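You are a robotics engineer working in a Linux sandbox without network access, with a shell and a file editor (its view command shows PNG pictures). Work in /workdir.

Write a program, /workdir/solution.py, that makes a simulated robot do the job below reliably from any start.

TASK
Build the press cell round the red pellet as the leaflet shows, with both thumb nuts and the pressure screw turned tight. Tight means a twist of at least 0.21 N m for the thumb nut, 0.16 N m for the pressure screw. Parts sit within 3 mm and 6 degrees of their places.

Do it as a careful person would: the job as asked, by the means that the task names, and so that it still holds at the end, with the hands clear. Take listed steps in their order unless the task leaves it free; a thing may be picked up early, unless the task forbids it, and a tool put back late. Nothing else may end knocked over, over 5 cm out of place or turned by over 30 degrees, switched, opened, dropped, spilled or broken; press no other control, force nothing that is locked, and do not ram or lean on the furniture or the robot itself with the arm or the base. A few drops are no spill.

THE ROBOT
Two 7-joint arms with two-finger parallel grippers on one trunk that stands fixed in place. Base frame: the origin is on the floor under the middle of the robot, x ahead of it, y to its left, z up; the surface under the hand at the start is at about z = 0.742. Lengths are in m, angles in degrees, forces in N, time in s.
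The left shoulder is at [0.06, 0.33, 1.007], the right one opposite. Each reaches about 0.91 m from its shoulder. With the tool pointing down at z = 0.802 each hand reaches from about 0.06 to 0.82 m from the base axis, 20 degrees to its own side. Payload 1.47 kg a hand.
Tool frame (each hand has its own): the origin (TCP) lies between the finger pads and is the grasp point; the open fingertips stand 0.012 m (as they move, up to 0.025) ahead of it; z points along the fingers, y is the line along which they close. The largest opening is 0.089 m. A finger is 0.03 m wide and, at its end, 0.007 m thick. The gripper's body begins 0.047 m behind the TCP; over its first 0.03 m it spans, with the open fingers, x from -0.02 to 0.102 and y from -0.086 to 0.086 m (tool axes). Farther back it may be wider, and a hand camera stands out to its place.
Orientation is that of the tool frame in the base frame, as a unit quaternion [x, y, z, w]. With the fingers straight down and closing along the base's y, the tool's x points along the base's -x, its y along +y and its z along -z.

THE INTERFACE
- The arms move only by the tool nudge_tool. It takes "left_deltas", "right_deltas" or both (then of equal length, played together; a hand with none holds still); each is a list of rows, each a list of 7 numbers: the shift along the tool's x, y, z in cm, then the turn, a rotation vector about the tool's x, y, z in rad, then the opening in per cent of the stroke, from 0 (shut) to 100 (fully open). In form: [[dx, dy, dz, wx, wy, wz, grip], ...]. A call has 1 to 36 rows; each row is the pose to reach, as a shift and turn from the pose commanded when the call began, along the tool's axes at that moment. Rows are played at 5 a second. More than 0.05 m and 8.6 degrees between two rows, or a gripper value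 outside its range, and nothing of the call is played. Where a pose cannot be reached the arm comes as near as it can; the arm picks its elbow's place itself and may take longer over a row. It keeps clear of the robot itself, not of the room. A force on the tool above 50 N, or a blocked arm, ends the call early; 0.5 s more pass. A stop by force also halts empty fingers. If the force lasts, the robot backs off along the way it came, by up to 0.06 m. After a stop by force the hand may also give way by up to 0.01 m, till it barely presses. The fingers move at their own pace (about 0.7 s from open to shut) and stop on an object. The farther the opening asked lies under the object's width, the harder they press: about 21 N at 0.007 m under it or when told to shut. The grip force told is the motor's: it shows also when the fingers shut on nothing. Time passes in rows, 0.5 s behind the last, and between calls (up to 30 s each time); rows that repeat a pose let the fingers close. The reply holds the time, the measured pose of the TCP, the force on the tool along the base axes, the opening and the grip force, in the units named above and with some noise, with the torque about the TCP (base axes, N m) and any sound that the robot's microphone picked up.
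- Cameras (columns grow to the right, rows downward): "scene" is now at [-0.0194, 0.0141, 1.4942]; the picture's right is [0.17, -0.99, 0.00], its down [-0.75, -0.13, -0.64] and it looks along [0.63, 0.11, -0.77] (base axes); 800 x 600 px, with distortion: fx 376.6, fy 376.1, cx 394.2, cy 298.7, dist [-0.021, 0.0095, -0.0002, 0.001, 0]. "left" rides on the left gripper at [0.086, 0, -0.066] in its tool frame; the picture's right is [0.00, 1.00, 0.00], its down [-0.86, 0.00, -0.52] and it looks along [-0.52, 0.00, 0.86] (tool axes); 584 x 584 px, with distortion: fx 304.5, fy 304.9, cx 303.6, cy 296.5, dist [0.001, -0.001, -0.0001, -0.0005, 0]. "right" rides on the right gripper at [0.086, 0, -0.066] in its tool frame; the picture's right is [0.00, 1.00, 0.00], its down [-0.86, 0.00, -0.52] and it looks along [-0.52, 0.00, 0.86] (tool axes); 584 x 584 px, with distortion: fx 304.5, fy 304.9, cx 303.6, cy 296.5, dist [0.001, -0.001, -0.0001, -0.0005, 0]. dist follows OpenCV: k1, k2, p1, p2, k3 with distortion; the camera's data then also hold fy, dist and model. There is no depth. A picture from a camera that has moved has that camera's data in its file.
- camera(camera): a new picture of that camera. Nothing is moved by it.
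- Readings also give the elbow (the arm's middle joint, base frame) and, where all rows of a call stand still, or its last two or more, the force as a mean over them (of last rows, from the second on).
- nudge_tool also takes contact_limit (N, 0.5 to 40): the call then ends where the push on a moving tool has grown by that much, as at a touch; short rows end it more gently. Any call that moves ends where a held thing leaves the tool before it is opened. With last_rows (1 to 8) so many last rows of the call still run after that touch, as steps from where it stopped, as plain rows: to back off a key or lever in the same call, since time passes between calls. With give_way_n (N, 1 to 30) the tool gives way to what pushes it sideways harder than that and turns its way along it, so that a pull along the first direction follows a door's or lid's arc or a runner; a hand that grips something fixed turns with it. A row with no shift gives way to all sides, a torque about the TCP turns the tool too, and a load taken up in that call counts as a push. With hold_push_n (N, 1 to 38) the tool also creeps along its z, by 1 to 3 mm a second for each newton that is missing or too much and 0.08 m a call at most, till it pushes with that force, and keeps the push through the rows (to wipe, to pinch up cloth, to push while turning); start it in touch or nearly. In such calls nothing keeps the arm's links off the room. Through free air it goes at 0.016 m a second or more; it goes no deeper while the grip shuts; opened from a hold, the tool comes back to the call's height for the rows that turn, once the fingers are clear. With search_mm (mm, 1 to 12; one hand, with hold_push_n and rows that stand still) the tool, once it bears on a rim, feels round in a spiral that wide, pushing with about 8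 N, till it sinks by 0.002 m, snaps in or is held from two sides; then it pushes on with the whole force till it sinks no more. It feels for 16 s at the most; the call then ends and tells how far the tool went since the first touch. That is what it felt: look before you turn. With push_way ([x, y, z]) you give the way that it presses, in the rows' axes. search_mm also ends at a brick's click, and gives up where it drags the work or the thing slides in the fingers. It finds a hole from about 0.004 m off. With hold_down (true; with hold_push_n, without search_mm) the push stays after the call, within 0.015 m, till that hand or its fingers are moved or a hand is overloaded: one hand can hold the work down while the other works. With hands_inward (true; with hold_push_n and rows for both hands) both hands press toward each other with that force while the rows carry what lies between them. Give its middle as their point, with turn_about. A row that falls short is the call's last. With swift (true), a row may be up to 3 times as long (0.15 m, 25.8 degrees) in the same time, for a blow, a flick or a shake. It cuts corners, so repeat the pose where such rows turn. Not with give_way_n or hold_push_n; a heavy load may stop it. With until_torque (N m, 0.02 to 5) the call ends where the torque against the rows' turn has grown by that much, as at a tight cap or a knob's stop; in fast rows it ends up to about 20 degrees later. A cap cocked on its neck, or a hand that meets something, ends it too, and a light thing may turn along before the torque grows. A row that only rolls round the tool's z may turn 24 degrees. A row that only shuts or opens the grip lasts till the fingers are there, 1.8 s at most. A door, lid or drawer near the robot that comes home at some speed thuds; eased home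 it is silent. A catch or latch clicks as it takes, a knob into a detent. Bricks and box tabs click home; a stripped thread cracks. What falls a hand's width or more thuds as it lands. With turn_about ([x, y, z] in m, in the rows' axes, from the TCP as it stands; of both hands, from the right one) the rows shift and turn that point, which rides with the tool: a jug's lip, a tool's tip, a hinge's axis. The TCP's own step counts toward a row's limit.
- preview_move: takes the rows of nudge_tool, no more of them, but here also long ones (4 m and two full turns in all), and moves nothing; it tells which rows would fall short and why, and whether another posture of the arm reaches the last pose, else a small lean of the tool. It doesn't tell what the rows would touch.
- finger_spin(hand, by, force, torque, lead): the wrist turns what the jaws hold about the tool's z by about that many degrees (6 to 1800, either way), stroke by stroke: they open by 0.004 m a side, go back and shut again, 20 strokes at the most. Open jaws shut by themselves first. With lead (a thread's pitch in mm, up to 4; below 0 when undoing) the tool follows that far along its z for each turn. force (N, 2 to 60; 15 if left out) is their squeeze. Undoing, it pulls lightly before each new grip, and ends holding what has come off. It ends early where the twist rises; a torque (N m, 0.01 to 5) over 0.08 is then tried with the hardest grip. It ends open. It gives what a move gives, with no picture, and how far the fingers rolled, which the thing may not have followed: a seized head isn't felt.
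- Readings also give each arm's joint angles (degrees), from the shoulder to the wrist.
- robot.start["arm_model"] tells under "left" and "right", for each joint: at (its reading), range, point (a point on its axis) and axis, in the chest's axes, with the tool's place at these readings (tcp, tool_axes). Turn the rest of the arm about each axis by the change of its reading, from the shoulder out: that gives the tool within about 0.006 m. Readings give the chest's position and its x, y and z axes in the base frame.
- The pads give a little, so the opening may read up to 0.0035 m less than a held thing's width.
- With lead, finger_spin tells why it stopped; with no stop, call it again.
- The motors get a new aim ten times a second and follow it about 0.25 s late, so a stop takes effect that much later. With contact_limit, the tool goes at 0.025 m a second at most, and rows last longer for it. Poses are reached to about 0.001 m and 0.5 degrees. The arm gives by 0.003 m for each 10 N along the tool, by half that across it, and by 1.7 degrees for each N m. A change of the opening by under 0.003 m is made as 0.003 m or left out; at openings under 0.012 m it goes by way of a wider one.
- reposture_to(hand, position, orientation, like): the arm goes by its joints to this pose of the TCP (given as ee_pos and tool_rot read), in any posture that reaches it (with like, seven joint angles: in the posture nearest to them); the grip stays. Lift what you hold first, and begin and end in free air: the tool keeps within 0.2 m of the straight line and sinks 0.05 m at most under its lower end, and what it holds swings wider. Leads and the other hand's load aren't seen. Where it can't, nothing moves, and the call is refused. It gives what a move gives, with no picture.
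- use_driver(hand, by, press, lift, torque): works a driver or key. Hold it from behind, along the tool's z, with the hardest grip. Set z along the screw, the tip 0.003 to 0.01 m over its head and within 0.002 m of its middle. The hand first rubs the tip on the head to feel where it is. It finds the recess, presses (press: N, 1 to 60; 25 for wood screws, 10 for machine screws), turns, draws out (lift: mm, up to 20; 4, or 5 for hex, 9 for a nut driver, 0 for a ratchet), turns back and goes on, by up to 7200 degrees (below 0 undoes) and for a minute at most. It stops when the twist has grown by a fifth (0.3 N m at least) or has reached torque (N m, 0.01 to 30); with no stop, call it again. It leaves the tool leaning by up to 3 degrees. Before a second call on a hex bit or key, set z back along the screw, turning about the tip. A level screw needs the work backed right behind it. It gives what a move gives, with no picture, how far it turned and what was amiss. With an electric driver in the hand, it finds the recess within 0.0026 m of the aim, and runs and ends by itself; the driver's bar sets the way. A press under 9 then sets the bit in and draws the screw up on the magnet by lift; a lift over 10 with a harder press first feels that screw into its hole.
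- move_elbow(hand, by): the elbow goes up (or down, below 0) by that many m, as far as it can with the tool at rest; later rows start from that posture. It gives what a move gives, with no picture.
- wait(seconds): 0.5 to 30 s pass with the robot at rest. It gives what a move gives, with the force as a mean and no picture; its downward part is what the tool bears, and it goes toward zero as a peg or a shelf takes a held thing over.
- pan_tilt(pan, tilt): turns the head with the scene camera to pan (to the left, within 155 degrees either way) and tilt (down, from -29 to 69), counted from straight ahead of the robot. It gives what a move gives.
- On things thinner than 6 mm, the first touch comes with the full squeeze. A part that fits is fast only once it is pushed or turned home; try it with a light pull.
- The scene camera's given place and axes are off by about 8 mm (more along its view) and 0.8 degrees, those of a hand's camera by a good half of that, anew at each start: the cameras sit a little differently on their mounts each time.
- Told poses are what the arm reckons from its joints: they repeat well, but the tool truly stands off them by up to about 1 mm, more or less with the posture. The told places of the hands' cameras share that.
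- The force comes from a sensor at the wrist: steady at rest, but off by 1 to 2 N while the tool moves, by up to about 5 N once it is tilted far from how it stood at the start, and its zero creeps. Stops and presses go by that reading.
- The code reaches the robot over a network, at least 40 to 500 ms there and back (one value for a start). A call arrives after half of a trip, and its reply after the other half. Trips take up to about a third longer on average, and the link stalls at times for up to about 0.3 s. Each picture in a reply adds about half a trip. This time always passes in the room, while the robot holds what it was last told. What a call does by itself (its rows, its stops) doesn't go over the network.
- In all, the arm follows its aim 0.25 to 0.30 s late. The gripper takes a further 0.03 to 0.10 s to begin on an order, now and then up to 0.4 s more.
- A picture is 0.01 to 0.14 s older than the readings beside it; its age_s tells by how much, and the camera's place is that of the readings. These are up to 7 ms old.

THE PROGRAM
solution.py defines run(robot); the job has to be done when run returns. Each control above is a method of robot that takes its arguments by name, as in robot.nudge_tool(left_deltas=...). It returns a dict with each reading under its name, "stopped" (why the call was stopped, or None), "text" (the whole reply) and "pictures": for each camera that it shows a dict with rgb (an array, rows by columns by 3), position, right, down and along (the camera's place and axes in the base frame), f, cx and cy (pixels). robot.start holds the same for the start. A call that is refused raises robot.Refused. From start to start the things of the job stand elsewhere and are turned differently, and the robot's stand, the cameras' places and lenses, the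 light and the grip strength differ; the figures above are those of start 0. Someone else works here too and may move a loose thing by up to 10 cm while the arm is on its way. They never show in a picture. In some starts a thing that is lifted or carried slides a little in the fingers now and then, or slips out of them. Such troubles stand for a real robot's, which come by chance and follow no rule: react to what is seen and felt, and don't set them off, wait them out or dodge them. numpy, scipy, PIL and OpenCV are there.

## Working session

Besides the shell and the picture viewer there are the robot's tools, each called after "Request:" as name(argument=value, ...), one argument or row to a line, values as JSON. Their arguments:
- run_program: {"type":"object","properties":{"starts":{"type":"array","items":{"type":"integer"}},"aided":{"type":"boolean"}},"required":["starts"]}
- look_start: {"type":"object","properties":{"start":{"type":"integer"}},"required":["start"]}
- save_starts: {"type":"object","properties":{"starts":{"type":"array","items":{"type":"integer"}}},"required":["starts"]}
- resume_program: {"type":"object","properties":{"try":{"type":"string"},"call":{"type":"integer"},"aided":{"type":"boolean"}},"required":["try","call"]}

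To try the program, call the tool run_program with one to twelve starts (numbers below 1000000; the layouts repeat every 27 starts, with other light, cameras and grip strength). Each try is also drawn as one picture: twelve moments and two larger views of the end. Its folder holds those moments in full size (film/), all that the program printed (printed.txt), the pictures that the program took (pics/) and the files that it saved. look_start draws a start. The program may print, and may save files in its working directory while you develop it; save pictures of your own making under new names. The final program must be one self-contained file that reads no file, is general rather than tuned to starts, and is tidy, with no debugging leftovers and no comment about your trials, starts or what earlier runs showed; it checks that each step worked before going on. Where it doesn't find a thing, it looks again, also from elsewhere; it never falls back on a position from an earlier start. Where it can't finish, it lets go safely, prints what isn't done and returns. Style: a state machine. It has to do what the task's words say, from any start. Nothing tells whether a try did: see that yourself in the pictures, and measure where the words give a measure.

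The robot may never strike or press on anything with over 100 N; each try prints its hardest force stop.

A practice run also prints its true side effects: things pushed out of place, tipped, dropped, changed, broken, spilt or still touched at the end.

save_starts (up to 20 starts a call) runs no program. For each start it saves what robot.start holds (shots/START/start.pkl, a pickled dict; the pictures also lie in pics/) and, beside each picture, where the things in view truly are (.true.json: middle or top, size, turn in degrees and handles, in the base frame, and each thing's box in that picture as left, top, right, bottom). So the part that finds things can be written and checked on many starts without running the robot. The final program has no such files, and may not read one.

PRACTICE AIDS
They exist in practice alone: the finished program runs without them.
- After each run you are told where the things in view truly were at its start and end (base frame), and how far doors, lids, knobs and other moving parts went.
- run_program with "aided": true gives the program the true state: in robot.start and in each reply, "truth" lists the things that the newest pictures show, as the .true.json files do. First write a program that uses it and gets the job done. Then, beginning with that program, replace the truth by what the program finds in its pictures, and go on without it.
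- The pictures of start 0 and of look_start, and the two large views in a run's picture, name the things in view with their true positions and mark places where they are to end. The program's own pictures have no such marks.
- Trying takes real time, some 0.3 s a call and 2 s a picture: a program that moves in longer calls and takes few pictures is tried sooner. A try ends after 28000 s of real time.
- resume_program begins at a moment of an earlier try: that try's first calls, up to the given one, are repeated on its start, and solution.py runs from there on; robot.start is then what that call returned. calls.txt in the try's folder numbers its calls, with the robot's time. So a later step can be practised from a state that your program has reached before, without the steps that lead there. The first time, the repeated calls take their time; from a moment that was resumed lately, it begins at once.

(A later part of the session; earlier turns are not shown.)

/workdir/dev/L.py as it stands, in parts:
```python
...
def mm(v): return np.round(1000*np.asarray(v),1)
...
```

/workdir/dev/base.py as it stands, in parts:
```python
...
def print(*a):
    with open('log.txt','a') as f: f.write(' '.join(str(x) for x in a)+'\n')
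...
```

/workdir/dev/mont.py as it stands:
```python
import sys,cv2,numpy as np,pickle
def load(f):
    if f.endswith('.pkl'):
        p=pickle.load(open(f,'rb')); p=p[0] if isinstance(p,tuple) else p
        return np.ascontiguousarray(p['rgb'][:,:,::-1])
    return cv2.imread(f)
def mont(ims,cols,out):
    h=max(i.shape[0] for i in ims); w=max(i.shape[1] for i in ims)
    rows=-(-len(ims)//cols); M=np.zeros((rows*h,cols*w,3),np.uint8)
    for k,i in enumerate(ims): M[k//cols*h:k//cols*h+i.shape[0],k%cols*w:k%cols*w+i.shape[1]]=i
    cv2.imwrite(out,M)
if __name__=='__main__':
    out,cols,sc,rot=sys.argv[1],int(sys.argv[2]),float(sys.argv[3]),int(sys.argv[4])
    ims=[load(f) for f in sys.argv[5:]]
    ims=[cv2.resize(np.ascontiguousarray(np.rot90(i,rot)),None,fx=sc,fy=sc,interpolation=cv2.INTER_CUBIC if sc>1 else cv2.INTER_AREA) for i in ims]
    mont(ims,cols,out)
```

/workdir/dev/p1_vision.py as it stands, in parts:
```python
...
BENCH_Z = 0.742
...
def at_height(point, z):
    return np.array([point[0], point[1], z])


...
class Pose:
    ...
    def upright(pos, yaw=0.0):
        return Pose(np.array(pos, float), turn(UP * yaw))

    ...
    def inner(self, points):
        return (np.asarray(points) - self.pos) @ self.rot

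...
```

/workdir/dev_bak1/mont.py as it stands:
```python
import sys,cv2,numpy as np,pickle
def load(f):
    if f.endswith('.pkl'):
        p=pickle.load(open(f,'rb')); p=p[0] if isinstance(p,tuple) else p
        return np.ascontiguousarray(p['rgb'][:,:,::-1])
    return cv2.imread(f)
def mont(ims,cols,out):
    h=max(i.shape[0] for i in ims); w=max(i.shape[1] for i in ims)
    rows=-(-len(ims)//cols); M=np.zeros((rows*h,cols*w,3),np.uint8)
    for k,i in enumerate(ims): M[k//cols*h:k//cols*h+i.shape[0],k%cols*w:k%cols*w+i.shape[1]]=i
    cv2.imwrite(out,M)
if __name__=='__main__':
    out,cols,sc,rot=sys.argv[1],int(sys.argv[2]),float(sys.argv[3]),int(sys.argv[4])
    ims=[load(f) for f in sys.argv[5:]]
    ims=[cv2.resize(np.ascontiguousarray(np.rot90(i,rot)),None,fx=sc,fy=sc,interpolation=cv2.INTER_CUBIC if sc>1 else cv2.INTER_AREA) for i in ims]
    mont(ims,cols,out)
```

```bash
cd /workdir && ls start0/pics runs | head -80; ls runs/019*; python3 dev/summ.py 019
```

```text
runs:
002_start1
004_start0
005_start0
006_start0
006_start1
006_start2
006_start5
007_start0
008_start0
009_start0
010_start0
011_start1
012_start0
013_start0
014_start0
015_start0
016_start0
017_start0
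018_start0
019_start1
019_start2
019_start3
019_start4

start0/pics:
000_left.json
000_left.png
000_right.json
000_right.png
000_scene.json
000_scene.png
runs/019_start1:
calls.txt
film
film.png
log.txt
pics
printed.txt
s0000_prepare.pkl
s0017_find_frame.pkl
s0024_draw_frame.pkl
s0036_find_frame.pkl
s0043_find_part.pkl
s0045_grasp.pkl
s0056_lift.pkl
s0057_carry.pkl
s0064_seat.pkl
s0067_release.pkl
s0069_inspect.pkl
s0073_find_part.pkl
s0076_grasp.pkl
s0088_lift.pkl
s0089_carry.pkl
s0096_seat.pkl
s0099_release.pkl
s0101_inspect.pkl
s0105_find_part.pkl
s0108_grasp.pkl
s0119_lift.pkl
s0120_carry.pkl
s0127_seat.pkl
s0130_release.pkl
s0132_inspect.pkl
s0136_find_part.pkl
s0140_grasp.pkl
s0150_lift.pkl
s0151_carry.pkl
s0158_seat.pkl
s0162_release.pkl
s0164_inspect.pkl
s0168_find_part.pkl
s0171_grasp.pkl
s0180_lift.pkl
s0181_carry.pkl
s0189_seat.pkl
s0192_release.pkl
s0194_inspect.pkl
s0198_find_part.pkl
s0201_grasp.pkl
s0210_lift.pkl
s0211_carry.pkl
s0218_seat.pkl
s0222_release.pkl
s0224_inspect.pkl
s0228_find_part.pkl
s0231_grasp.pkl
s0240_lift.pkl
s0241_carry.pkl
s0248_seat.pkl
s0251_release.pkl
s0253_inspect.pkl
s0257_find_part.pkl
s0261_grasp.pkl
s0272_lift.pkl
s0273_carry.pkl
s0280_seat.pkl
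s0282_release.pkl
s0284_inspect.pkl
s0288_find_part.pkl
s0290_grasp.pkl
s0299_lift.pkl
s0300_carry.pkl
s0307_seat.pkl
s0310_release.pkl
s0312_inspect.pkl
s0316_find_part.pkl
s0319_grasp.pkl
s0330_lift.pkl
s0331_carry.pkl
s0337_seat.pkl
s0340_release.pkl
s0342_inspect.pkl
s0346_find_part.pkl
s0349_grasp.pkl
s0358_lift.pkl
s0359_carry.pkl
s0366_seat.pkl
s0369_run_down.pkl
s0375_tighten.pkl
s0388_release.pkl
s0390_inspect.pkl
s0394_find_part.pkl
s0396_grasp.pkl
s0406_lift.pkl
s0407_carry.pkl
s0414_seat.pkl
s0426_carry.pkl
s0432_seat.pkl
s0440_run_down.pkl
s0446_tighten.pkl
s0466_release.pkl
s0468_inspect.pkl
s0472_find_part.pkl
s0474_grasp.pkl
s0484_lift.pkl
s0485_carry.pkl
s0491_seat.pkl
s0495_run_down.pkl
s0499_tighten.pkl
s0503_release.pkl
s0505_inspect.pkl
s0509_find_part.pkl
s0509_withdraw.pkl
solution.py
v001.pkl
v002.pkl
v003.pkl
v004.pkl
v005.pkl
v006.pkl
v007.pkl
v008.pkl
v009.pkl
v010.pkl
v011.pkl
v012.pkl
v013.pkl
v014.pkl
v015.pkl
v016.pkl
v017.pkl
v018.pkl
v019.pkl
v020.pkl
v021.pkl
v022.pkl
v023.pkl
v024.pkl
v025.pkl
v026.pkl
v027.pkl
v028.pkl
v029.pkl
v030.pkl
v031.pkl
v032.pkl
v033.pkl
v034.pkl
v035.pkl
v036.pkl
v037.pkl
v038.pkl
v039.pkl
v040.pkl
v041.pkl
v042.pkl
v043.pkl
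v044.pkl
v045.pkl
v046.pkl
v047.pkl
v048.pkl
v049.pkl
v050.pkl
v051.pkl
v052.pkl
v053.pkl
v054.pkl
v055.pkl
v056.pkl
v057.pkl
v058.pkl
v059.pkl
v060.pkl
v061.pkl
v062.pkl
v063.pkl
v064.pkl
v065.pkl
v066.pkl
v067.pkl
v068.pkl
v069.pkl
v070.pkl
v071.pkl
v072.pkl
v073.pkl
v074.pkl
v075.pkl
v076.pkl
v077.pkl
v078.pkl
v079.pkl
v080.pkl
v081.pkl
v082.pkl
v083.pkl
v084.pkl
v085.pkl
v086.pkl
v087.pkl
v088.pkl
v089.pkl
v090.pkl
v091.pkl
v092.pkl
v093.pkl
v094.pkl
v095.pkl
v096.pkl
v097.pkl
v098.pkl
v099.pkl
v100.pkl
v101.pkl
v102.pkl
v103.pkl
v104.pkl
v105.pkl
v106.pkl
v107.pkl
v108.pkl
v109.pkl
v110.pkl
v111.pkl
v112.pkl
v113.pkl
v114.pkl
v115.pkl
v116.pkl
v117.pkl
v118.pkl
v119.pkl
v120.pkl
v121.pkl
v122.pkl
v123.pkl

runs/019_start2:
calls.txt
film
film.png
log.txt
pics
printed.txt
s0000_prepare.pkl
s0017_find_frame.pkl
s0024_draw_frame.pkl
s0036_find_frame.pkl
s0043_find_part.pkl
s0045_grasp.pkl
s0055_lift.pkl
s0056_carry.pkl
s0063_seat.pkl
s0072_release.pkl
s0074_inspect.pkl
s0078_find_part.pkl
s0082_grasp.pkl
s0092_lift.pkl
s0093_carry.pkl
s0101_seat.pkl
s0105_release.pkl
s0107_inspect.pkl
s0111_find_part.pkl
s0114_grasp.pkl
s0125_lift.pkl
s0126_carry.pkl
s0133_seat.pkl
s0135_release.pkl
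s0137_inspect.pkl
s0141_find_part.pkl
s0144_grasp.pkl
s0152_lift.pkl
s0153_carry.pkl
s0160_seat.pkl
s0164_release.pkl
s0166_inspect.pkl
s0170_find_part.pkl
s0173_grasp.pkl
s0185_lift.pkl
s0186_carry.pkl
s0193_seat.pkl
s0195_release.pkl
s0197_inspect.pkl
s0201_find_part.pkl
s0204_grasp.pkl
s0215_lift.pkl
s0216_carry.pkl
s0223_seat.pkl
s0226_release.pkl
s0228_inspect.pkl
s0232_find_part.pkl
s0235_grasp.pkl
s0244_lift.pkl
s0245_carry.pkl
s0252_seat.pkl
s0255_release.pkl
s0257_inspect.pkl
s0261_find_part.pkl
s0266_grasp.pkl
s0277_lift.pkl
s0278_carry.pkl
s0285_seat.pkl
s0289_release.pkl
s0291_inspect.pkl
s0295_find_part.pkl
s0297_grasp.pkl
s0306_lift.pkl
s0307_carry.pkl
s0314_seat.pkl
s0317_release.pkl
s0319_inspect.pkl
s0323_find_part.pkl
s0326_grasp.pkl
s0337_lift.pkl
s0338_carry.pkl
s0345_seat.pkl
s0347_release.pkl
s0349_inspect.pkl
s0353_find_part.pkl
s0356_grasp.pkl
s0365_lift.pkl
s0366_carry.pkl
s0373_seat.pkl
s0376_run_down.pkl
s0384_tighten.pkl
s0397_release.pkl
s0399_inspect.pkl
s0403_find_part.pkl
s0405_grasp.pkl
s0417_lift.pkl
s0418_carry.pkl
s0425_seat.pkl
s0428_run_down.pkl
s0437_tighten.pkl
s0466_release.pkl
s0468_inspect.pkl
s0472_find_part.pkl
s0475_grasp.pkl
s0484_lift.pkl
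s0485_carry.pkl
s0492_seat.pkl
s0496_run_down.pkl
s0502_tighten.pkl
s0506_release.pkl
s0508_inspect.pkl
s0512_find_part.pkl
s0512_withdraw.pkl
solution.py
v001.pkl
v002.pkl
v003.pkl
v004.pkl
v005.pkl
v006.pkl
v007.pkl
v008.pkl
v009.pkl
v010.pkl
v011.pkl
v012.pkl
v013.pkl
v014.pkl
v015.pkl
v016.pkl
v017.pkl
v018.pkl
v019.pkl
v020.pkl
v021.pkl
v022.pkl
v023.pkl
v024.pkl
v025.pkl
v026.pkl
v027.pkl
v028.pkl
v029.pkl
v030.pkl
v031.pkl
v032.pkl
v033.pkl
v034.pkl
v035.pkl
v036.pkl
v037.pkl
v038.pkl
v039.pkl
v040.pkl
v041.pkl
v042.pkl
v043.pkl
v044.pkl
v045.pkl
v046.pkl
v047.pkl
v048.pkl
v049.pkl
v050.pkl
v051.pkl
v052.pkl
v053.pkl
v054.pkl
v055.pkl
v056.pkl
v057.pkl
v058.pkl
v059.pkl
v060.pkl
v061.pkl
v062.pkl
v063.pkl
v064.pkl
v065.pkl
v066.pkl
v067.pkl
v068.pkl
v069.pkl
v070.pkl
v071.pkl
v072.pkl
v073.pkl
v074.pkl
v075.pkl
v076.pkl
v077.pkl
v078.pkl
v079.pkl
v080.pkl
v081.pkl
v082.pkl
v083.pkl
v084.pkl
v085.pkl
v086.pkl
v087.pkl
v088.pkl
v089.pkl
v090.pkl
v091.pkl
v092.pkl
v093.pkl
v094.pkl
v095.pkl
v096.pkl
v097.pkl
v098.pkl
v099.pkl
v100.pkl
v101.pkl
v102.pkl
v103.pkl
v104.pkl
v105.pkl
v106.pkl
v107.pkl
v108.pkl
v109.pkl
v110.pkl
v111.pkl
v112.pkl
v113.pkl
v114.pkl
v115.pkl
v116.pkl
v117.pkl
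v118.pkl

runs/019_start3:
calls.txt
film
film.png
log.txt
pics
printed.txt
s0000_prepare.pkl
s0017_find_frame.pkl
s0025_draw_frame.pkl
s0036_find_frame.pkl
s0043_find_part.pkl
s0045_grasp.pkl
s0056_lift.pkl
s0057_carry.pkl
s0064_seat.pkl
s0067_release.pkl
s0069_inspect.pkl
s0073_find_part.pkl
s0076_grasp.pkl
s0087_lift.pkl
s0088_carry.pkl
s0095_seat.pkl
s0099_release.pkl
s0101_inspect.pkl
s0105_find_part.pkl
s0108_grasp.pkl
s0118_lift.pkl
s0119_carry.pkl
s0126_seat.pkl
s0130_release.pkl
s0132_inspect.pkl
s0136_find_part.pkl
s0139_grasp.pkl
s0151_lift.pkl
s0152_carry.pkl
s0160_seat.pkl
s0164_release.pkl
s0166_inspect.pkl
s0170_find_part.pkl
s0173_grasp.pkl
s0182_lift.pkl
s0183_carry.pkl
s0190_seat.pkl
s0193_release.pkl
s0195_inspect.pkl
s0199_find_part.pkl
s0203_grasp.pkl
s0211_lift.pkl
s0212_carry.pkl
s0219_seat.pkl
s0222_release.pkl
s0224_inspect.pkl
s0228_find_part.pkl
s0231_grasp.pkl
s0241_lift.pkl
s0242_carry.pkl
s0249_seat.pkl
s0253_release.pkl
s0255_inspect.pkl
s0259_find_part.pkl
s0263_grasp.pkl
s0273_lift.pkl
s0274_carry.pkl
s0280_seat.pkl
s0283_release.pkl
s0285_inspect.pkl
s0289_find_part.pkl
s0291_grasp.pkl
s0303_lift.pkl
s0304_carry.pkl
s0310_seat.pkl
s0314_release.pkl
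s0316_inspect.pkl
s0320_find_part.pkl
s0323_grasp.pkl
s0334_lift.pkl
s0335_carry.pkl
s0342_seat.pkl
s0344_release.pkl
s0346_inspect.pkl
s0350_find_part.pkl
s0353_grasp.pkl
s0364_lift.pkl
s0365_carry.pkl
s0372_seat.pkl
s0375_run_down.pkl
s0385_tighten.pkl
s0427_release.pkl
s0429_inspect.pkl
s0433_find_part.pkl
s0435_grasp.pkl
s0446_lift.pkl
s0447_carry.pkl
s0454_seat.pkl
s0458_run_down.pkl
s0467_tighten.pkl
s0475_release.pkl
s0477_inspect.pkl
s0481_find_part.pkl
s0484_grasp.pkl
s0494_lift.pkl
s0495_carry.pkl
s0501_seat.pkl
s0503_run_down.pkl
s0509_tighten.pkl
s0513_release.pkl
s0515_inspect.pkl
s0519_find_part.pkl
s0519_withdraw.pkl
solution.py
v001.pkl
v002.pkl
v003.pkl
v004.pkl
v005.pkl
v006.pkl
v007.pkl
v008.pkl
v009.pkl
v010.pkl
v011.pkl
v012.pkl
v013.pkl
v014.pkl
v015.pkl
v016.pkl
v017.pkl
v018.pkl
v019.pkl
v020.pkl
v021.pkl
v022.pkl
v023.pkl
v024.pkl
v025.pkl
v026.pkl
v027.pkl
v028.pkl
v029.pkl
v030.pkl
v031.pkl
v032.pkl
v033.pkl
v034.pkl
v035.pkl
v036.pkl
v037.pkl
v038.pkl
v039.pkl
v040.pkl
v041.pkl
v042.pkl
v043.pkl
v044.pkl
v045.pkl
v046.pkl
v047.pkl
v048.pkl
v049.pkl
v050.pkl
v051.pkl
v052.pkl
v053.pkl
v054.pkl
v055.pkl
v056.pkl
v057.pkl
v058.pkl
v059.pkl
v060.pkl
v061.pkl
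v062.pkl
v063.pkl
v064.pkl
v065.pkl
v066.pkl
v067.pkl
v068.pkl
v069.pkl
v070.pkl
v071.pkl
v072.pkl
v073.pkl
v074.pkl
v075.pkl
v076.pkl
v077.pkl
v078.pkl
v079.pkl
v080.pkl
v081.pkl
v082.pkl
v083.pkl
v084.pkl
v085.pkl
v086.pkl
v087.pkl
v088.pkl
v089.pkl
v090.pkl
v091.pkl
v092.pkl
v093.pkl
v094.pkl
v095.pkl
v096.pkl
v097.pkl
v098.pkl
v099.pkl
v100.pkl
v101.pkl
v102.pkl
v103.pkl
v104.pkl
v105.pkl
v106.pkl
v107.pkl
v108.pkl
v109.pkl
v110.pkl
v111.pkl
v112.pkl
v113.pkl
v114.pkl
v115.pkl
v116.pkl
v117.pkl

runs/019_start4:
calls.txt
film
film.png
log.txt
pics
printed.txt
s0000_prepare.pkl
s0017_find_frame.pkl
s0024_draw_frame.pkl
s0034_find_frame.pkl
s0041_find_part.pkl
s0043_grasp.pkl
s0053_lift.pkl
s0054_carry.pkl
s0062_seat.pkl
s0066_release.pkl
s0068_inspect.pkl
s0072_find_part.pkl
s0075_grasp.pkl
s0085_lift.pkl
s0086_carry.pkl
s0094_seat.pkl
s0098_release.pkl
s0100_inspect.pkl
s0104_find_part.pkl
s0107_grasp.pkl
s0116_lift.pkl
s0117_carry.pkl
s0125_seat.pkl
s0127_release.pkl
s0129_inspect.pkl
s0133_find_part.pkl
s0137_grasp.pkl
s0147_lift.pkl
s0148_carry.pkl
s0155_seat.pkl
s0158_release.pkl
s0160_inspect.pkl
s0164_find_part.pkl
s0167_grasp.pkl
s0176_lift.pkl
s0177_carry.pkl
s0185_seat.pkl
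s0239_carry.pkl
s0245_seat.pkl
s0259_carry.pkl
s0265_seat.pkl
s0307_carry.pkl
s0313_seat.pkl
s0328_carry.pkl
s0334_seat.pkl
s0360_carry.pkl
s0366_seat.pkl
s0446_give_up.pkl
s0446_put_back.pkl
s0454_withdraw.pkl
solution.py
v001.pkl
v002.pkl
v003.pkl
v004.pkl
v005.pkl
v006.pkl
v007.pkl
v008.pkl
v009.pkl
v010.pkl
v011.pkl
v012.pkl
v013.pkl
v014.pkl
v015.pkl
v016.pkl
v017.pkl
v018.pkl
v019.pkl
v020.pkl
v021.pkl
v022.pkl
v023.pkl
v024.pkl
v025.pkl
v026.pkl
v027.pkl
v028.pkl
v029.pkl
v030.pkl
v031.pkl
v032.pkl
v033.pkl
v034.pkl
v035.pkl
v036.pkl
v037.pkl
v038.pkl
v039.pkl
v040.pkl
v041.pkl
v042.pkl
v043.pkl
v044.pkl
v045.pkl
v046.pkl
v047.pkl
v048.pkl
v049.pkl
v050.pkl
v051.pkl
v052.pkl
v053.pkl
v054.pkl
v055.pkl
v056.pkl
v057.pkl
v058.pkl
v059.pkl
v060.pkl
v061.pkl
v062.pkl
v063.pkl
v064.pkl
v065.pkl
v066.pkl
v067.pkl
v068.pkl
v069.pkl
v070.pkl
v071.pkl
v072.pkl
v073.pkl
v074.pkl
v075.pkl
v076.pkl
v077.pkl
v078.pkl
v079.pkl
v080.pkl
v081.pkl
v082.pkl
v083.pkl
v084.pkl
v085.pkl
v086.pkl
v087.pkl
v088.pkl
v089.pkl
v090.pkl
v091.pkl
v092.pkl
v093.pkl
v094.pkl
v095.pkl
v096.pkl
v097.pkl
v098.pkl
v099.pkl
v100.pkl
v101.pkl
v102.pkl
v103.pkl
v104.pkl
v105.pkl
v106.pkl
v107.pkl
v108.pkl
v109.pkl
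v110.pkl
== 019_start1 grip 24.9 twist [(13, 0.29), (20, 0.25), (4, 0.27)]
  h: insul 11.9 | anvil 20.9 | sleev 32.7 | jacke 37.1 | pelle 64.1 | plung 57.5 | insul 82.5 | bridg 105.7 | washe 117.8,118.5 | nut 5x 129.0..130.3 | screw 103.3
  rep thumb nut {'CARRY': 3, 'SEAT': 3}
     HOLD thumb nut 97 was [-0.4 -0.  30. ] moved [0.4 0.  4.4] lean -0.0->-0.1 score 0.67 true (([-0.4,  1. , 34.3]), 0)
   END 511 calls 123 pics t 1369.0 cpu 18
== 019_start2 grip 27.9 twist [(13, 0.3), (29, 0.27), (4, 0.29)]
  h: insul 14.6,11.6 | anvil 20.7 | sleev 32.6 | jacke 36.3 | pelle 63.1 | plung 59.5 | insul 82.4 | bridg 105.9 | washe 117.9,118.3 | nut 129.3,129.2 | screw 103.6
     HOLD thumb nut 98 was [ 0.1 -0.  29.6] moved [-0.1 -0.   3. ] lean -0.4->-0.1 score 0.76 true (([-1.7,  0.6, 32.3]), 0)
   END 513 calls 118 pics t 1283.9 cpu 17
== 019_start3 grip 27.6 twist [(42, 0.34), (8, 0.3), (4, 0.28)]
  h: insul 11.7 | anvil 20.8 | sleev 32.3 | jacke 36.8 | pelle 63.9 | plung 57.6 | insul 82.4 | bridg 105.5 | washe 119.1,119.0 | nut 129.4,127.9 | screw 103.1
     HOLD steel anvil 25 was [ 0.3  0.  37.9] moved [0.1 0.  2.2] lean 0.2->1.0 score 0.50 true (([ 0.1, -0.2, 40.1]), 0)
   END 520 calls 117 pics t 1172.9 cpu 18
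== 019_start4 grip 22.0 twist []
  h: insul 12.1 | anvil 20.5 | sleev 32.3 | jacke 37.1 | pelle 44x 65.3..65.5
  rep red pellet {'CARRY': 6, 'SEAT': 6}
     HOLD red pellet 49 was [-0.  -0.  28.7] moved [ 1.5  0.  -0.5] lean 0.1->11.7 score 0.50 true (([-0.2,  0.2, 28.7]), 0)
     HOLD red pellet 67 was [ 1.5  0.  28.2] moved [-1.5 -0.   0.6] lean 11.7->-0.1 score 0.38 true (([-0.4,  0.7, 28.2]), 12)
     HOLD red pellet 68 was [ 0.  -0.  28.8] moved [ 1.5 -0.  -0.7] lean -0.1->11.6 score 0.51 true (([ 0.4, -0.4, 28.2]), 0)
     HOLD red pellet 78 was [ 1.6 -0.  28.2] moved [-1.5  0.   0.6] lean 11.6->-0.4 score 0.40 true (([-0.3, -0. , 28.2]), 11)
     HOLD red pellet 79 was [ 0.1 -0.  28.8] moved [ 1.5 -0.  -0.7] lean -0.4->11.3 score 0.57 true (([-0.2,  0.1, 28.5]), 0)
     HOLD red pellet 84 was [ 1.6 -0.  28.1] moved [-1.5  0.   0.6] lean 11.3->-0.6 score 0.39 true (([-0.2, -0.5, 28. ]), 11)
     HOLD red pellet 85 was [ 0.1 -0.  28.7] moved [ 1.5 -0.  -0.7] lean -0.6->11.0 score 0.50 true (([-0.5,  0.3, 28.1]), 0)
     HOLD red pellet 92 was [ 1.6 -0.  28.1] moved [-1.5  0.   0.6] lean 11.0->-0.9 score 0.31 true (([-0.5,  0.4, 28.3]), 11)
     HOLD red pellet 93 was [ 0.1 -0.  28.7] moved [ 1.5 -0.  -0.6] lean -0.9->10.8 score 0.54 true (([ 0.2,  0.7, 28.7]), 0)
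     HOLD red pellet 110 was [ 1.6 -0.  28. ] moved [-1.5 -0.   0.6] lean 10.8->-0.9 score 0.34 true (([-0.8,  0.1, 28. ]), 11)
   GIVE_UP red pellet c446 t579 no progress in 'carry'
   PUT_BACK red pellet c446 t579
   END 455 calls 110 pics t 598.7 cpu 14
```

View /workdir/start0/pics/000_scene.png

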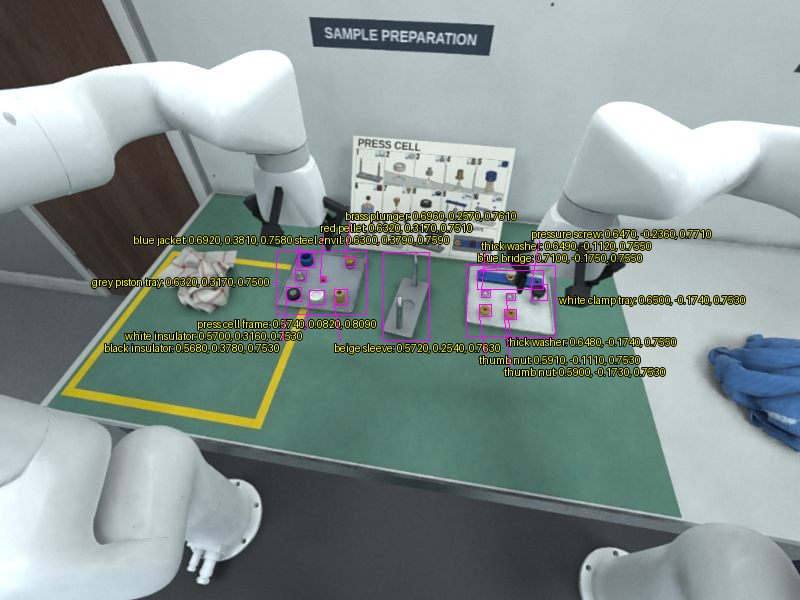

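```bash
cd /workdir && for s in 2 3; do echo == $s; awk '/^RUN_DOWN/{p=1} /^RELEASE/{p=0} p' runs/019_start$s/log.txt | sed -E 's/ j .*\]//; s/\{.hand[^}]*\}//; s/yaw([-0-9.]+) \[[^]]*\]/y\1/' | cut -c1-230 | awk '/^TIGHTEN/{t=1;n=0} /^RUN_DOWN/{t=0} {n++; if(!t || n<7) print}'; done
```

```text
== 2
RUN_DOWN thumb nut c376 t672
    c377 t735 r finger_spin {'by': 1080.0, 'force': 20, 'torque': 0.28350000000000003, 'lead': 1.25} [426.9   3.3 900.2] y132.2 F [-0.4, -0.3, 0.6] Mz 0.0 w 41.1 0.0 
      | fingers rolled: 1080.0
      | strokes: 7
    c378 t736 r 1  [427.1   3.6 900.4] y131.7 F [-0.4, -0.3, 0.4] Mz -0.01 w 41.1 0.1 j  
    c379 t737 r 2  [427.    3.6 900.4] y132.2 F [-0.4, -0.4, 0.5] Mz -0.01 w 41.1 0.1 j  
    c380 t798 r finger_spin {'by': 1080.0, 'force': 20, 'torque': 0.28350000000000003, 'lead': 1.25} [427.1   3.  897.3] y72.0 F [-0.7, -0.9, 0.2] Mz 0.0 w 41.1 0.0 
      | fingers rolled: 960.0
      | strokes: 6
    c381 t798 r 1  [426.9   3.2 897.2] y72.2 F [-0.8, -0.8, 0.3] Mz -0.01 w 41.1 0.1 j  
    c382 t822 r finger_spin {'by': 414.2708585271433, 'force': 20, 'torque': 0.28350000000000003, 'lead': 1.25} [427.1   3.  897.1] y168.9 F [-0.3, -0.8, 0.4] Mz 0.0 w 41.6 0.2 the twist at the wrist rose to the torque asked for
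      | fingers rolled: 133.0
      | strokes: 3
      | stopped: the twist at the wrist rose to the torque asked for
    c383 t823 r 1  [426.8   4.1 897.3] y168.9 F [-0.5, -0.8, 0.6] Mz 0.0 w 41.6 0.1 j  
    c384 t824 r 2  [426.9   3.9 897.3] y168.9 F [-0.5, -0.8, 0.7] Mz -0.01 w 41.6 0.0 j  
TIGHTEN thumb nut c384 t824
    c385 t826 r 3  [426.6   3.9 897.3] y168.9 F [-0.5, -0.7, 0.3] Mz 0.01 w 38.5 0.0 j  
    c386 t831 r 20  [427.2   4.3 897.1] y-77.8 F [-1.0, -0.9, 0.5] Mz 0.01 w 38.5 0.1 
    c387 t832 r 3  [426.7   4.1 897.2] y-77.3 F [-3.6, -2.0, 1.5] Mz 0.07 w 27.6 27.8 j  
    c388 t834 r 2  [426.8   4.  897.1] y-79.6 F [-1.2, -0.7, 0.5] Mz 0.18 w 28.1 27.9 j  
    c389 t835 r 2  [426.8   4.  897.1] y-82.1 F [-1.5, -1.2, 1.0] Mz 0.19 w 28.1 27.9 j  
RUN_DOWN thumb nut c428 t898
    c429 t959 r finger_spin {'by': 1080.0, 'force': 20, 'torque': 0.28350000000000003, 'lead': 1.25} [565.4  28.2 898.1] y125.2 F [-0.8, -0.7, 0.2] Mz 0.0 w 41.1 0.1 
      | fingers rolled: 1080.0
      | strokes: 7
    c430 t960 r 1  [564.1  27.  897.9] y125.2 F [-0.5, -0.1, 0.4] Mz 0.01 w 41.1 0.0 j  
    c431 t962 r 2  [565.2  28.3 897.9] y125.2 F [-0.5, -1.1, -0.1] Mz 0.01 w 41.1 0.1 j  
    c432 t1022 r finger_spin {'by': 1080.0, 'force': 20, 'torque': 0.28350000000000003, 'lead': 1.25} [564.6  27.9 895. ] y44.9 F [-0.4, -0.7, -0.2] Mz 0.0 w 41.1 0.0 
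      | fingers rolled: 980.0
      | strokes: 6
    c433 t1023 r 1  [564.6  27.9 894.9] y44.9 F [-0.5, -0.5, -0.3] Mz -0.01 w 41.1 0.1 j  
    c434 t1046 r finger_spin {'by': 644.0470775472886, 'force': 20, 'torque': 0.28350000000000003, 'lead': 1.25} [565.6  28.  895.3] y161.5 F [-0.7, -0.2, 0.0] Mz -0.01 w 41.6 0.0 the twist at the wrist rose to the torque asked fo
      | fingers rolled: 109.0
      | strokes: 3
      | stopped: the twist at the wrist rose to the torque asked for
    c435 t1048 r 1  [564.7  27.2 894.9] y161.4 F [-0.7, -0.4, 0.0] Mz -0.02 w 41.6 0.0 j  
    c436 t1049 r 2  [564.6  28.8 896.9] y161.4 F [-0.4, -0.1, 0.1] Mz -0.01 w 41.6 0.1 j  
    c437 t1050 r 2  [565.   27.3 895.1] y161.4 F [-0.6, -0.2, 0.4] Mz -0.01 w 41.6 0.1 j  
TIGHTEN thumb nut c437 t1050
    c438 t1051 r 3  [565.   27.5 895.3] y161.4 F [-0.6, -0.3, 0.2] Mz -0.01 w 38.5 0.1 j  
    c439 t1056 r 20  [565.2  27.1 895.8] y-84.5 F [-0.8, -0.2, 0.4] Mz -0.01 w 38.5 0.0 
    c440 t1058 r 3  [565.4  27.1 895.7] y-84.6 F [0.8, 0.2, 0.3] Mz -0.02 w 28.1 28.2 j  
    c441 t1059 r 2  [565.3  27.5 895.7] y-86.5 F [0.2, 0.1, 0.2] Mz 0.19 w 28.1 27.3 j  
    c442 t1060 r 2  [565.4  27.3 895.7] y-89.0 F [-0.7, -0.4, 0.1] Mz 0.19 w 28.1 28.1 j  
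RUN_DOWN pressure screw c496 t1156
    c497 t1221 r finger_spin {'by': 1080.0, 'force': 20, 'torque': 0.21600000000000003, 'lead': 1.5} [495.5  16.  902.7] y128.0 F [-0.4, -0.2, 0.6] Mz -0.02 w 48.9 0.1 
      | fingers rolled: 1080.0
      | strokes: 7
    c498 t1222 r 1  [495.4  15.8 902.4] y127.9 F [-0.5, -0.4, 0.3] Mz -0.01 w 48.9 0.1 j  
    c499 t1223 r 2  [495.4  17.2 902.5] y127.9 F [-0.7, -0.5, 0.5] Mz -0.02 w 48.9 0.0 j  
    c500 t1224 r 2  [495.6  15.9 902.6] y127.9 F [-0.8, -0.5, 0.5] Mz -0.01 w 48.9 0.1 j  
    c501 t1260 r finger_spin {'by': 797.9033873626315, 'force': 20, 'torque': 0.21600000000000003, 'lead': 1.5} [495.5  15.9 900.9] y-164.9 F [-0.6, -0.5, 0.5] Mz -0.01 w 48.9 0.1 the twist at the wrist rose to the torque asked fo
      | fingers rolled: 329.0
      | strokes: 4
      | stopped: the twist at the wrist rose to the torque asked for
    c502 t1261 r 1  [495.6  16.5 901.2] y-165.1 F [-1.0, -0.2, 0.7] Mz -0.01 w 48.9 0.1 j  
TIGHTEN pressure screw c502 t1261
    c503 t1263 r 3  [495.3  16.9 901.2] y-164.9 F [-0.8, -0.3, 0.6] Mz -0.01 w 44.7 0.0 j  
    c504 t1266 r 15  [495.8  16.1 901.5] y-81.5 F [-0.4, -0.8, 0.3] Mz 0.0 w 44.7 0.0 
    c505 t1268 r 3  [495.7  16.  901.2] y-81.5 F [0.3, -0.3, 1.0] Mz -0.01 w 33.5 28.0 j  
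    c506 t1269 r 2  [495.8  16.  901.2] y-83.2 F [-0.1, -0.7, 0.6] Mz 0.29 w 33.5 27.9 j  
== 3
RUN_DOWN thumb nut c375 t580
    c376 t644 r finger_spin {'by': 1080.0, 'force': 20, 'torque': 0.28350000000000003, 'lead': 1.25} [558.2  65.5 893. ] y128.2 F [0.1, -0.3, 0.0] Mz 0.01 w 41.2 0.0 
      | fingers rolled: 1080.0
      | strokes: 7
    c377 t645 r 1  [559.   65.4 894.6] y128.2 F [0.1, -0.4, 0.0] Mz 0.01 w 41.2 0.0 j  
    c378 t646 r 2  [558.7  66.8 893.3] y128.2 F [0.0, -0.5, 0.0] Mz 0.0 w 41.2 0.0 j  
    c379 t647 r 2  [558.8  65.7 893.2] y128.2 F [0.1, -0.4, 0.0] Mz 0.0 w 41.2 0.0 j  
    c380 t674 r finger_spin {'by': 270.0, 'force': 20, 'torque': 0.28350000000000003, 'lead': 1.25} [558.2  65.3 891.3] y-142.2 F [-0.1, -0.6, -0.2] Mz 0.01 w 41.2 0.1 
      | fingers rolled: 270.0
      | strokes: 3
    c381 t674 r 1  [558.6  66.3 893.7] y-142.2 F [0.0, -0.6, -0.1] Mz 0.01 w 40.9 0.1 j  
    c382 t693 r finger_spin {'by': 270.0, 'force': 20, 'torque': 0.28350000000000003, 'lead': 1.25} [558.5  65.4 892. ] y128.0 F [-0.1, -0.4, -0.1] Mz 0.01 w 41.2 0.0 
      | fingers rolled: 270.0
      | strokes: 3
    c383 t693 r 1  [558.6  66.5 894. ] y128.0 F [-0.1, -0.4, 0.0] Mz 0.01 w 41.2 0.0 j  
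    c384 t720 r finger_spin {'by': 270.0, 'force': 20, 'torque': 0.28350000000000003, 'lead': 1.25} [558.7  66.  891.4] y-142.3 F [-0.1, -0.4, -0.1] Mz 0.0 w 41.2 0.0 
      | fingers rolled: 270.0
      | strokes: 3
    c385 t721 r 1  [558.3  66.3 893.9] y-142.2 F [-0.1, -0.5, -0.1] Mz 0.0 w 41.2 0.0 j  
TIGHTEN thumb nut c385 t721
    c386 t722 r 3  [558.5  66.2 894. ] y-142.3 F [0.0, -0.4, -0.1] Mz 0.0 w 38.1 0.0 j  
    c387 t725 r 11  [558.3  66.2 894. ] y-81.4 F [-0.1, -0.4, 0.0] Mz 0.01 w 38.1 0.1 
    c388 t726 r 3  [558.6  66.2 894. ] y-81.4 F [1.4, 0.2, 0.0] Mz 0.01 w 27.2 27.9 j  
    c389 t727 r 2  [558.7  66.2 894. ] y-84.1 F [0.5, -0.6, 0.1] Mz 0.04 w 27.2 27.7 j  
    c390 t728 r 2  [558.7  66.2 894. ] y-86.2 F [0.1, -0.9, 0.0] Mz 0.04 w 27.2 27.8 j  
RUN_DOWN thumb nut c458 t829
    c459 t891 r finger_spin {'by': 1080.0, 'force': 20, 'torque': 0.28350000000000003, 'lead': 1.25} [430.8   8.2 895.5] y132.0 F [-0.2, -0.4, -0.1] Mz 0.0 w 41.2 0.1 
      | fingers rolled: 1080.0
      | strokes: 7
    c460 t892 r 1  [431.9   7.5 895.2] y132.0 F [-0.1, -0.4, -0.2] Mz 0.0 w 41.2 0.1 j  
    c461 t893 r 2  [430.4   8.8 895.2] y132.0 F [-0.3, -0.4, -0.1] Mz 0.0 w 41.2 0.1 j  
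    c462 t894 r 2  [432.    7.8 895.1] y132.0 F [-0.2, -0.5, -0.1] Mz 0.02 w 41.2 0.0 j  
    c463 t955 r finger_spin {'by': 846.7975903995825, 'force': 20, 'torque': 0.28350000000000003, 'lead': 1.25} [431.3   7.6 892. ] y-175.0 F [-0.1, -0.4, -0.4] Mz 0.0 w 41.2 0.0 
      | fingers rolled: 847.0
      | strokes: 6
    c464 t956 r 1  [431.2   8.2 893.4] y-175.0 F [-0.2, -0.4, 0.0] Mz -0.01 w 41.2 0.0 j  
    c465 t982 r finger_spin {'by': 270.0, 'force': 20, 'torque': 0.28350000000000003, 'lead': 1.25} [431.5   7.4 891.7] y152.6 F [0.1, -0.3, -0.2] Mz 0.01 w 41.2 0.2 the twist at the wrist rose to the torque asked for
      | fingers rolled: 220.0
      | strokes: 4
      | stopped: the twist at the wrist rose to the torque asked for
    c466 t983 r 1  [431.1   8.6 894. ] y152.6 F [-0.1, -0.5, -0.4] Mz 0.01 w 41.2 0.0 j  
    c467 t984 r 2  [431.1   7.5 892.8] y152.5 F [0.0, -0.3, -0.2] Mz 0.01 w 41.2 0.1 j  
TIGHTEN thumb nut c467 t984
    c468 t985 r 3  [431.1   7.5 892.7] y152.5 F [0.0, -0.3, -0.1] Mz 0.01 w 38.1 0.1 j  
    c469 t990 r 23  [431.4   7.5 893.1] y-77.5 F [0.1, -0.4, -0.1] Mz 0.0 w 38.1 0.1 
    c470 t991 r 3  [430.9   7.3 893.1] y-77.5 F [-0.6, 0.0, -0.2] Mz 0.01 w 28.0 28.1 j  
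    c471 t992 r 2  [430.9   7.2 893.1] y-79.9 F [-0.3, -0.4, -0.3] Mz 0.08 w 27.7 28.1 j  
    c472 t993 r 2  [430.9   7.2 893.1] y-82.5 F [-0.3, -0.2, -0.3] Mz -0.01 w 27.7 27.9 j  
RUN_DOWN pressure screw c503 t1042
    c504 t1108 r finger_spin {'by': 1080.0, 'force': 20, 'torque': 0.21600000000000003, 'lead': 1.5} [495.1  35.9 898.6] y172.3 F [0.0, -0.4, -0.1] Mz 0.01 w 48.4 0.0 
      | fingers rolled: 1080.0
      | strokes: 7
    c505 t1109 r 1  [495.1  35.8 899.5] y172.3 F [-0.1, -0.4, -0.2] Mz 0.0 w 48.4 0.1 j  
    c506 t1128 r finger_spin {'by': 270.0, 'force': 20, 'torque': 0.21600000000000003, 'lead': 1.5} [494.7  36.  898.5] y82.3 F [-0.2, -0.1, -0.1] Mz 0.0 w 48.4 0.0 
      | fingers rolled: 270.0
      | strokes: 3
    c507 t1128 r 1  [494.7  36.  899.6] y82.3 F [0.1, -0.2, -0.2] Mz 0.01 w 48.4 0.0 j  
    c508 t1151 r finger_spin {'by': 270.0, 'force': 20, 'torque': 0.21600000000000003, 'lead': 1.5} [495.   35.8 898.6] y178.5 F [-0.1, -0.4, -0.2] Mz 0.0 w 49.6 0.1 the twist at the wrist rose to the torque asked for
      | fingers rolled: 83.0
      | strokes: 3
      | stopped: the twist at the wrist rose to the torque asked for
    c509 t1152 r 1  [495.   35.8 899.7] y178.5 F [0.0, -0.4, -0.1] Mz 0.0 w 49.6 0.1 j  
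TIGHTEN pressure screw c509 t1152
    c510 t1153 r 3  [495.   35.8 899.7] y178.5 F [0.0, -0.3, -0.1] Mz 0.0 w 45.6 0.0 j  
    c511 t1158 r 18  [495.4  35.4 899.3] y-80.0 F [0.1, -0.5, -0.3] Mz 0.02 w 45.6 0.0 
    c512 t1159 r 3  [494.9  35.4 899.7] y-80.0 F [-0.1, -0.3, -0.2] Mz 0.0 w 33.9 28.2 j  
    c513 t1160 r 2  [494.8  35.7 899.7] y-81.6 F [0.3, 0.2, -0.2] Mz 0.28 w 33.9 27.8 j  
```

```bash
cd /workdir && cat > dev/fin.py <<'E'
"""fin.py RUNPREFIX: true places of the parts in the frame's axes, from the last aided pictures"""
from L import *
import sys
for d in sorted(sum((glob.glob(f'/workdir/runs/{a}*') for a in sys.argv[1:]),[])):
    run=os.path.basename(d); ns=sorted(int(f[-7:-4]) for f in glob.glob(d+'/v*.pkl'))
    last={}
    for n in ns:
        t=pickle.load(open(f'{d}/v{n:03d}.pkl','rb'))[-1]
        t=(t['things'] if isinstance(t,dict) else t) or []
        fr=[x for x in t if 'frame' in x['name']]
        if not fr: continue
        F=Pose.upright(at_height(fr[0]['centre'],BENCH_Z),fr[0].get('yaw',fr[0].get('turn',0)))
        for x in t:
            if 'frame' in x['name'] or 'tray' in x['name']: continue
            p=F.inner(x['centre'])-[0,0,x['size'][2]/2]
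            if np.hypot(*p[:2])<0.09: last[x['name'],round(np.hypot(*p[:2])/0.07)*np.sign(p[np.argmax(abs(p[:2]))])]=(mm(p),x['tilt'],n)
    print(run,' | '.join(f"{k[0].split()[-1][:5]} {v[0].tolist()} {v[1]}" for k,v in last.items()))
E
cd dev && python3 fin.py 019; python3 - <<'E'
import pickle
t=pickle.load(open('/workdir/runs/019_start1/v123.pkl','rb'))[-1]
print(type(t)); print(str(t)[:1500])
E
```

```text
<class 'list'>
[{'name': 'press cell frame', 'centre': [0.499, 0.013, 0.809], 'size': [0.18, 0.072, 0.134], 'yaw': -170.0, 'tilt': 0, 'foot_top_z': [0.742, 0.876]}, {'name': 'white insulator', 'centre': [0.498, 0.013, 0.761], 'size': [0.036, 0.036, 0.014], 'yaw': -136.0, 'tilt': 0, 'foot_top_z': [0.754, 0.768]}, {'name': 'steel anvil', 'centre': [0.498, 0.012, 0.776], 'size': [0.026, 0.026, 0.027], 'yaw': 142.0, 'tilt': 0, 'foot_top_z': [0.763, 0.79]}, {'name': 'beige sleeve', 'centre': [0.498, 0.012, 0.792], 'size': [0.034, 0.032, 0.034], 'yaw': -121.0, 'tilt': 0, 'foot_top_z': [0.775, 0.809]}, {'name': 'blue jacket', 'centre': [0.498, 0.011, 0.791], 'size': [0.038, 0.036, 0.024], 'yaw': -132.0, 'tilt': 0, 'foot_top_z': [0.779, 0.803]}, {'name': 'red pellet', 'centre': [0.499, 0.012, 0.795], 'size': [0.013, 0.013, 0.01], 'yaw': -161.0, 'tilt': 0, 'foot_top_z': [0.79, 0.8]}, {'name': 'brass plunger', 'centre': [0.498, 0.011, 0.815], 'size': [0.026, 0.026, 0.031], 'yaw': -121.0, 'tilt': 0, 'foot_top_z': [0.8, 0.831]}, {'name': 'black insulator', 'centre': [0.499, 0.011, 0.832], 'size': [0.036, 0.036, 0.014], 'yaw': -137.0, 'tilt': 0, 'foot_top_z': [0.825, 0.839]}, {'name': 'blue bridge', 'centre': [0.499, 0.013, 0.857], 'size': [0.172, 0.032, 0.018], 'yaw': 10.0, 'tilt': 0, 'foot_top_z': [0.848, 0.866]}, {'name': 'thick washer', 'centre': [0.43, 0.001, 0.862], 'size':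 [0.022, 0.021, 0.004], 'yaw': -128.0, 'tilt': 0, 'foot_top_z': [0.86, 0.864]}, {'name': 'thick washer', 'centre': [0.568, 0.0Traceback (most recent call last):
  File "/workdir/dev/fin.py", line 15, in <module>
    p=F.inner(x['centre'])-[0,0,x['size'][2]/2]
                                ~^^^^^^^^
KeyError: 'size'
```

```bash
cd /workdir && ls -t pics | head -50 | tr '\n' ' '; ls pics | grep -i leaf; sed -i "s/if 'frame' in x\['name'\] or 'tray' in x\['name'\]: continue/if 'frame' in x['name'] or 'tray' in x['name'] or 'size' not in x: continue/" dev/fin.py; cd dev; python3 fin.py 019; python3 - <<'E'
import pickle
t=pickle.load(open('/workdir/runs/019_start1/v123.pkl','rb'))[-1]
print([x for x in t if 'size' not in x])
E
cat /workdir/runs/019_start1/printed.txt
```

```text
m.png 019_start1 insul [1.0, -0.2, 12.0] 0 | anvil [1.2, 0.8, 20.5] 0 | sleev [1.2, 0.8, 33.0] 0 | jacke [1.3, 1.8, 37.0] 0 | pelle [0.2, 1.0, 48.0] 0 | plung [1.3, 1.8, 57.5] 0 | insul [0.3, 2.0, 83.0] 0 | bridg [0.0, 0.0, 106.0] 0 | washe [70.0, -0.2, 118.0] 0 | washe [-70.0, 0.2, 118.0] 0 | nut [69.9, -1.1, 121.5] 0 | nut [-70.0, 0.2, 121.5] 0 | screw [0.0, 0.0, 98.0] 0
019_start2 insul [-0.2, -1.0, 12.0] 0 | anvil [0.8, -1.2, 20.5] 0 | sleev [0.8, -1.2, 33.0] 0 | jacke [0.8, -1.2, 37.0] 0 | pelle [0.8, -1.2, 48.0] 0 | plung [0.6, -2.1, 57.5] 0 | insul [0.6, -2.1, 83.0] 0 | bridg [-1.0, 0.2, 106.0] 0 | washe [-70.0, 0.2, 118.0] 0 | washe [70.0, -0.2, 118.0] 0 | nut [-70.0, 0.2, 121.5] 0 | nut [70.0, -0.2, 121.5] 0 | screw [-1.0, 0.2, 98.0] 0
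019_start3 insul [0.9, -0.4, 12.0] 0 | anvil [0.9, -0.4, 20.5] 0 | sleev [0.9, -0.4, 33.0] 0 | jacke [0.9, -0.4, 37.0] 0 | pelle [0.9, -0.4, 48.0] 0 | plung [1.8, -0.8, 57.5] 0 | insul [1.4, -1.7, 83.0] 0 | bridg [0.5, -1.3, 106.0] 0 | washe [70.8, -0.9, 118.0] 0 | washe [-69.3, -0.9, 118.0] 0 | nut [70.3, 0.5, 121.5] 0 | nut [-69.3, -0.9, 121.5] 0 | screw [0.5, -1.3, 98.0] 0
019_start4 insul [-1.4, -0.3, 12.0] 0 | anvil [-0.8, 0.5, 20.5] 0 | sleev [-1.4, -0.3, 33.0] 0 | jacke [-1.4, -0.3, 37.0] 0 | pelle [-1.1, -1.7, 71.0] 11
[]
```

```bash
cd /workdir && python3 - <<'E'
import cv2
im=cv2.imread('shots/0/pics/000_scene.png') if __import__('os').path.exists('shots/0/pics/000_scene.png') else None
print(None if im is None else im.shape)
E
ls runs/002_start1 runs/002_start1/pics runs/004_start0/pics | head -40; ls dev
```

```text
(600, 800, 3)
runs/002_start1:
pics

runs/002_start1/pics:
000_left.json
000_left.png
000_right.json
000_right.png
000_scene.json
000_scene.png

runs/004_start0/pics:
000_left.json
000_left.png
000_right.json
000_right.png
000_scene.json
000_scene.png
004_left.json
004_left.png
006_left.json
006_left.png
008_left.json
008_left.png
011_left.json
011_left.png
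013_left.json
013_left.png
015_left.json
015_left.png
020_left.json
020_left.png
022_left.json
022_left.png
024_left.json
024_left.png
028_left.json
028_left.png
030_left.json
030_left.png
L.py
ba.pkl
ba.py
base.py
build.py
cam.py
data.py
e1.py
e2.py
e3.py
fin.py
fing.pkl
fing.py
geo.py
geo2.py
geo3.py
mont.py
mounts.pkl
p1_vision.py
p2_parts.py
p3_arm.py
p4_job.py
p9_dev.py
shapes0.py
summ.py
t1.py
t2.py
t3.py
t4.py
t5.py
t6.py
t7.py
t8.py
t9.py
view.py
```

```bash
cd /workdir && python3 - <<'E'
import cv2
im=cv2.imread('shots/0/pics/000_scene.png')
c=cv2.resize(im[130:270,340:525],None,fx=5,fy=5,interpolation=cv2.INTER_CUBIC)
cv2.imwrite('pics/m.png',c)
E
```

```text
(no output)
```

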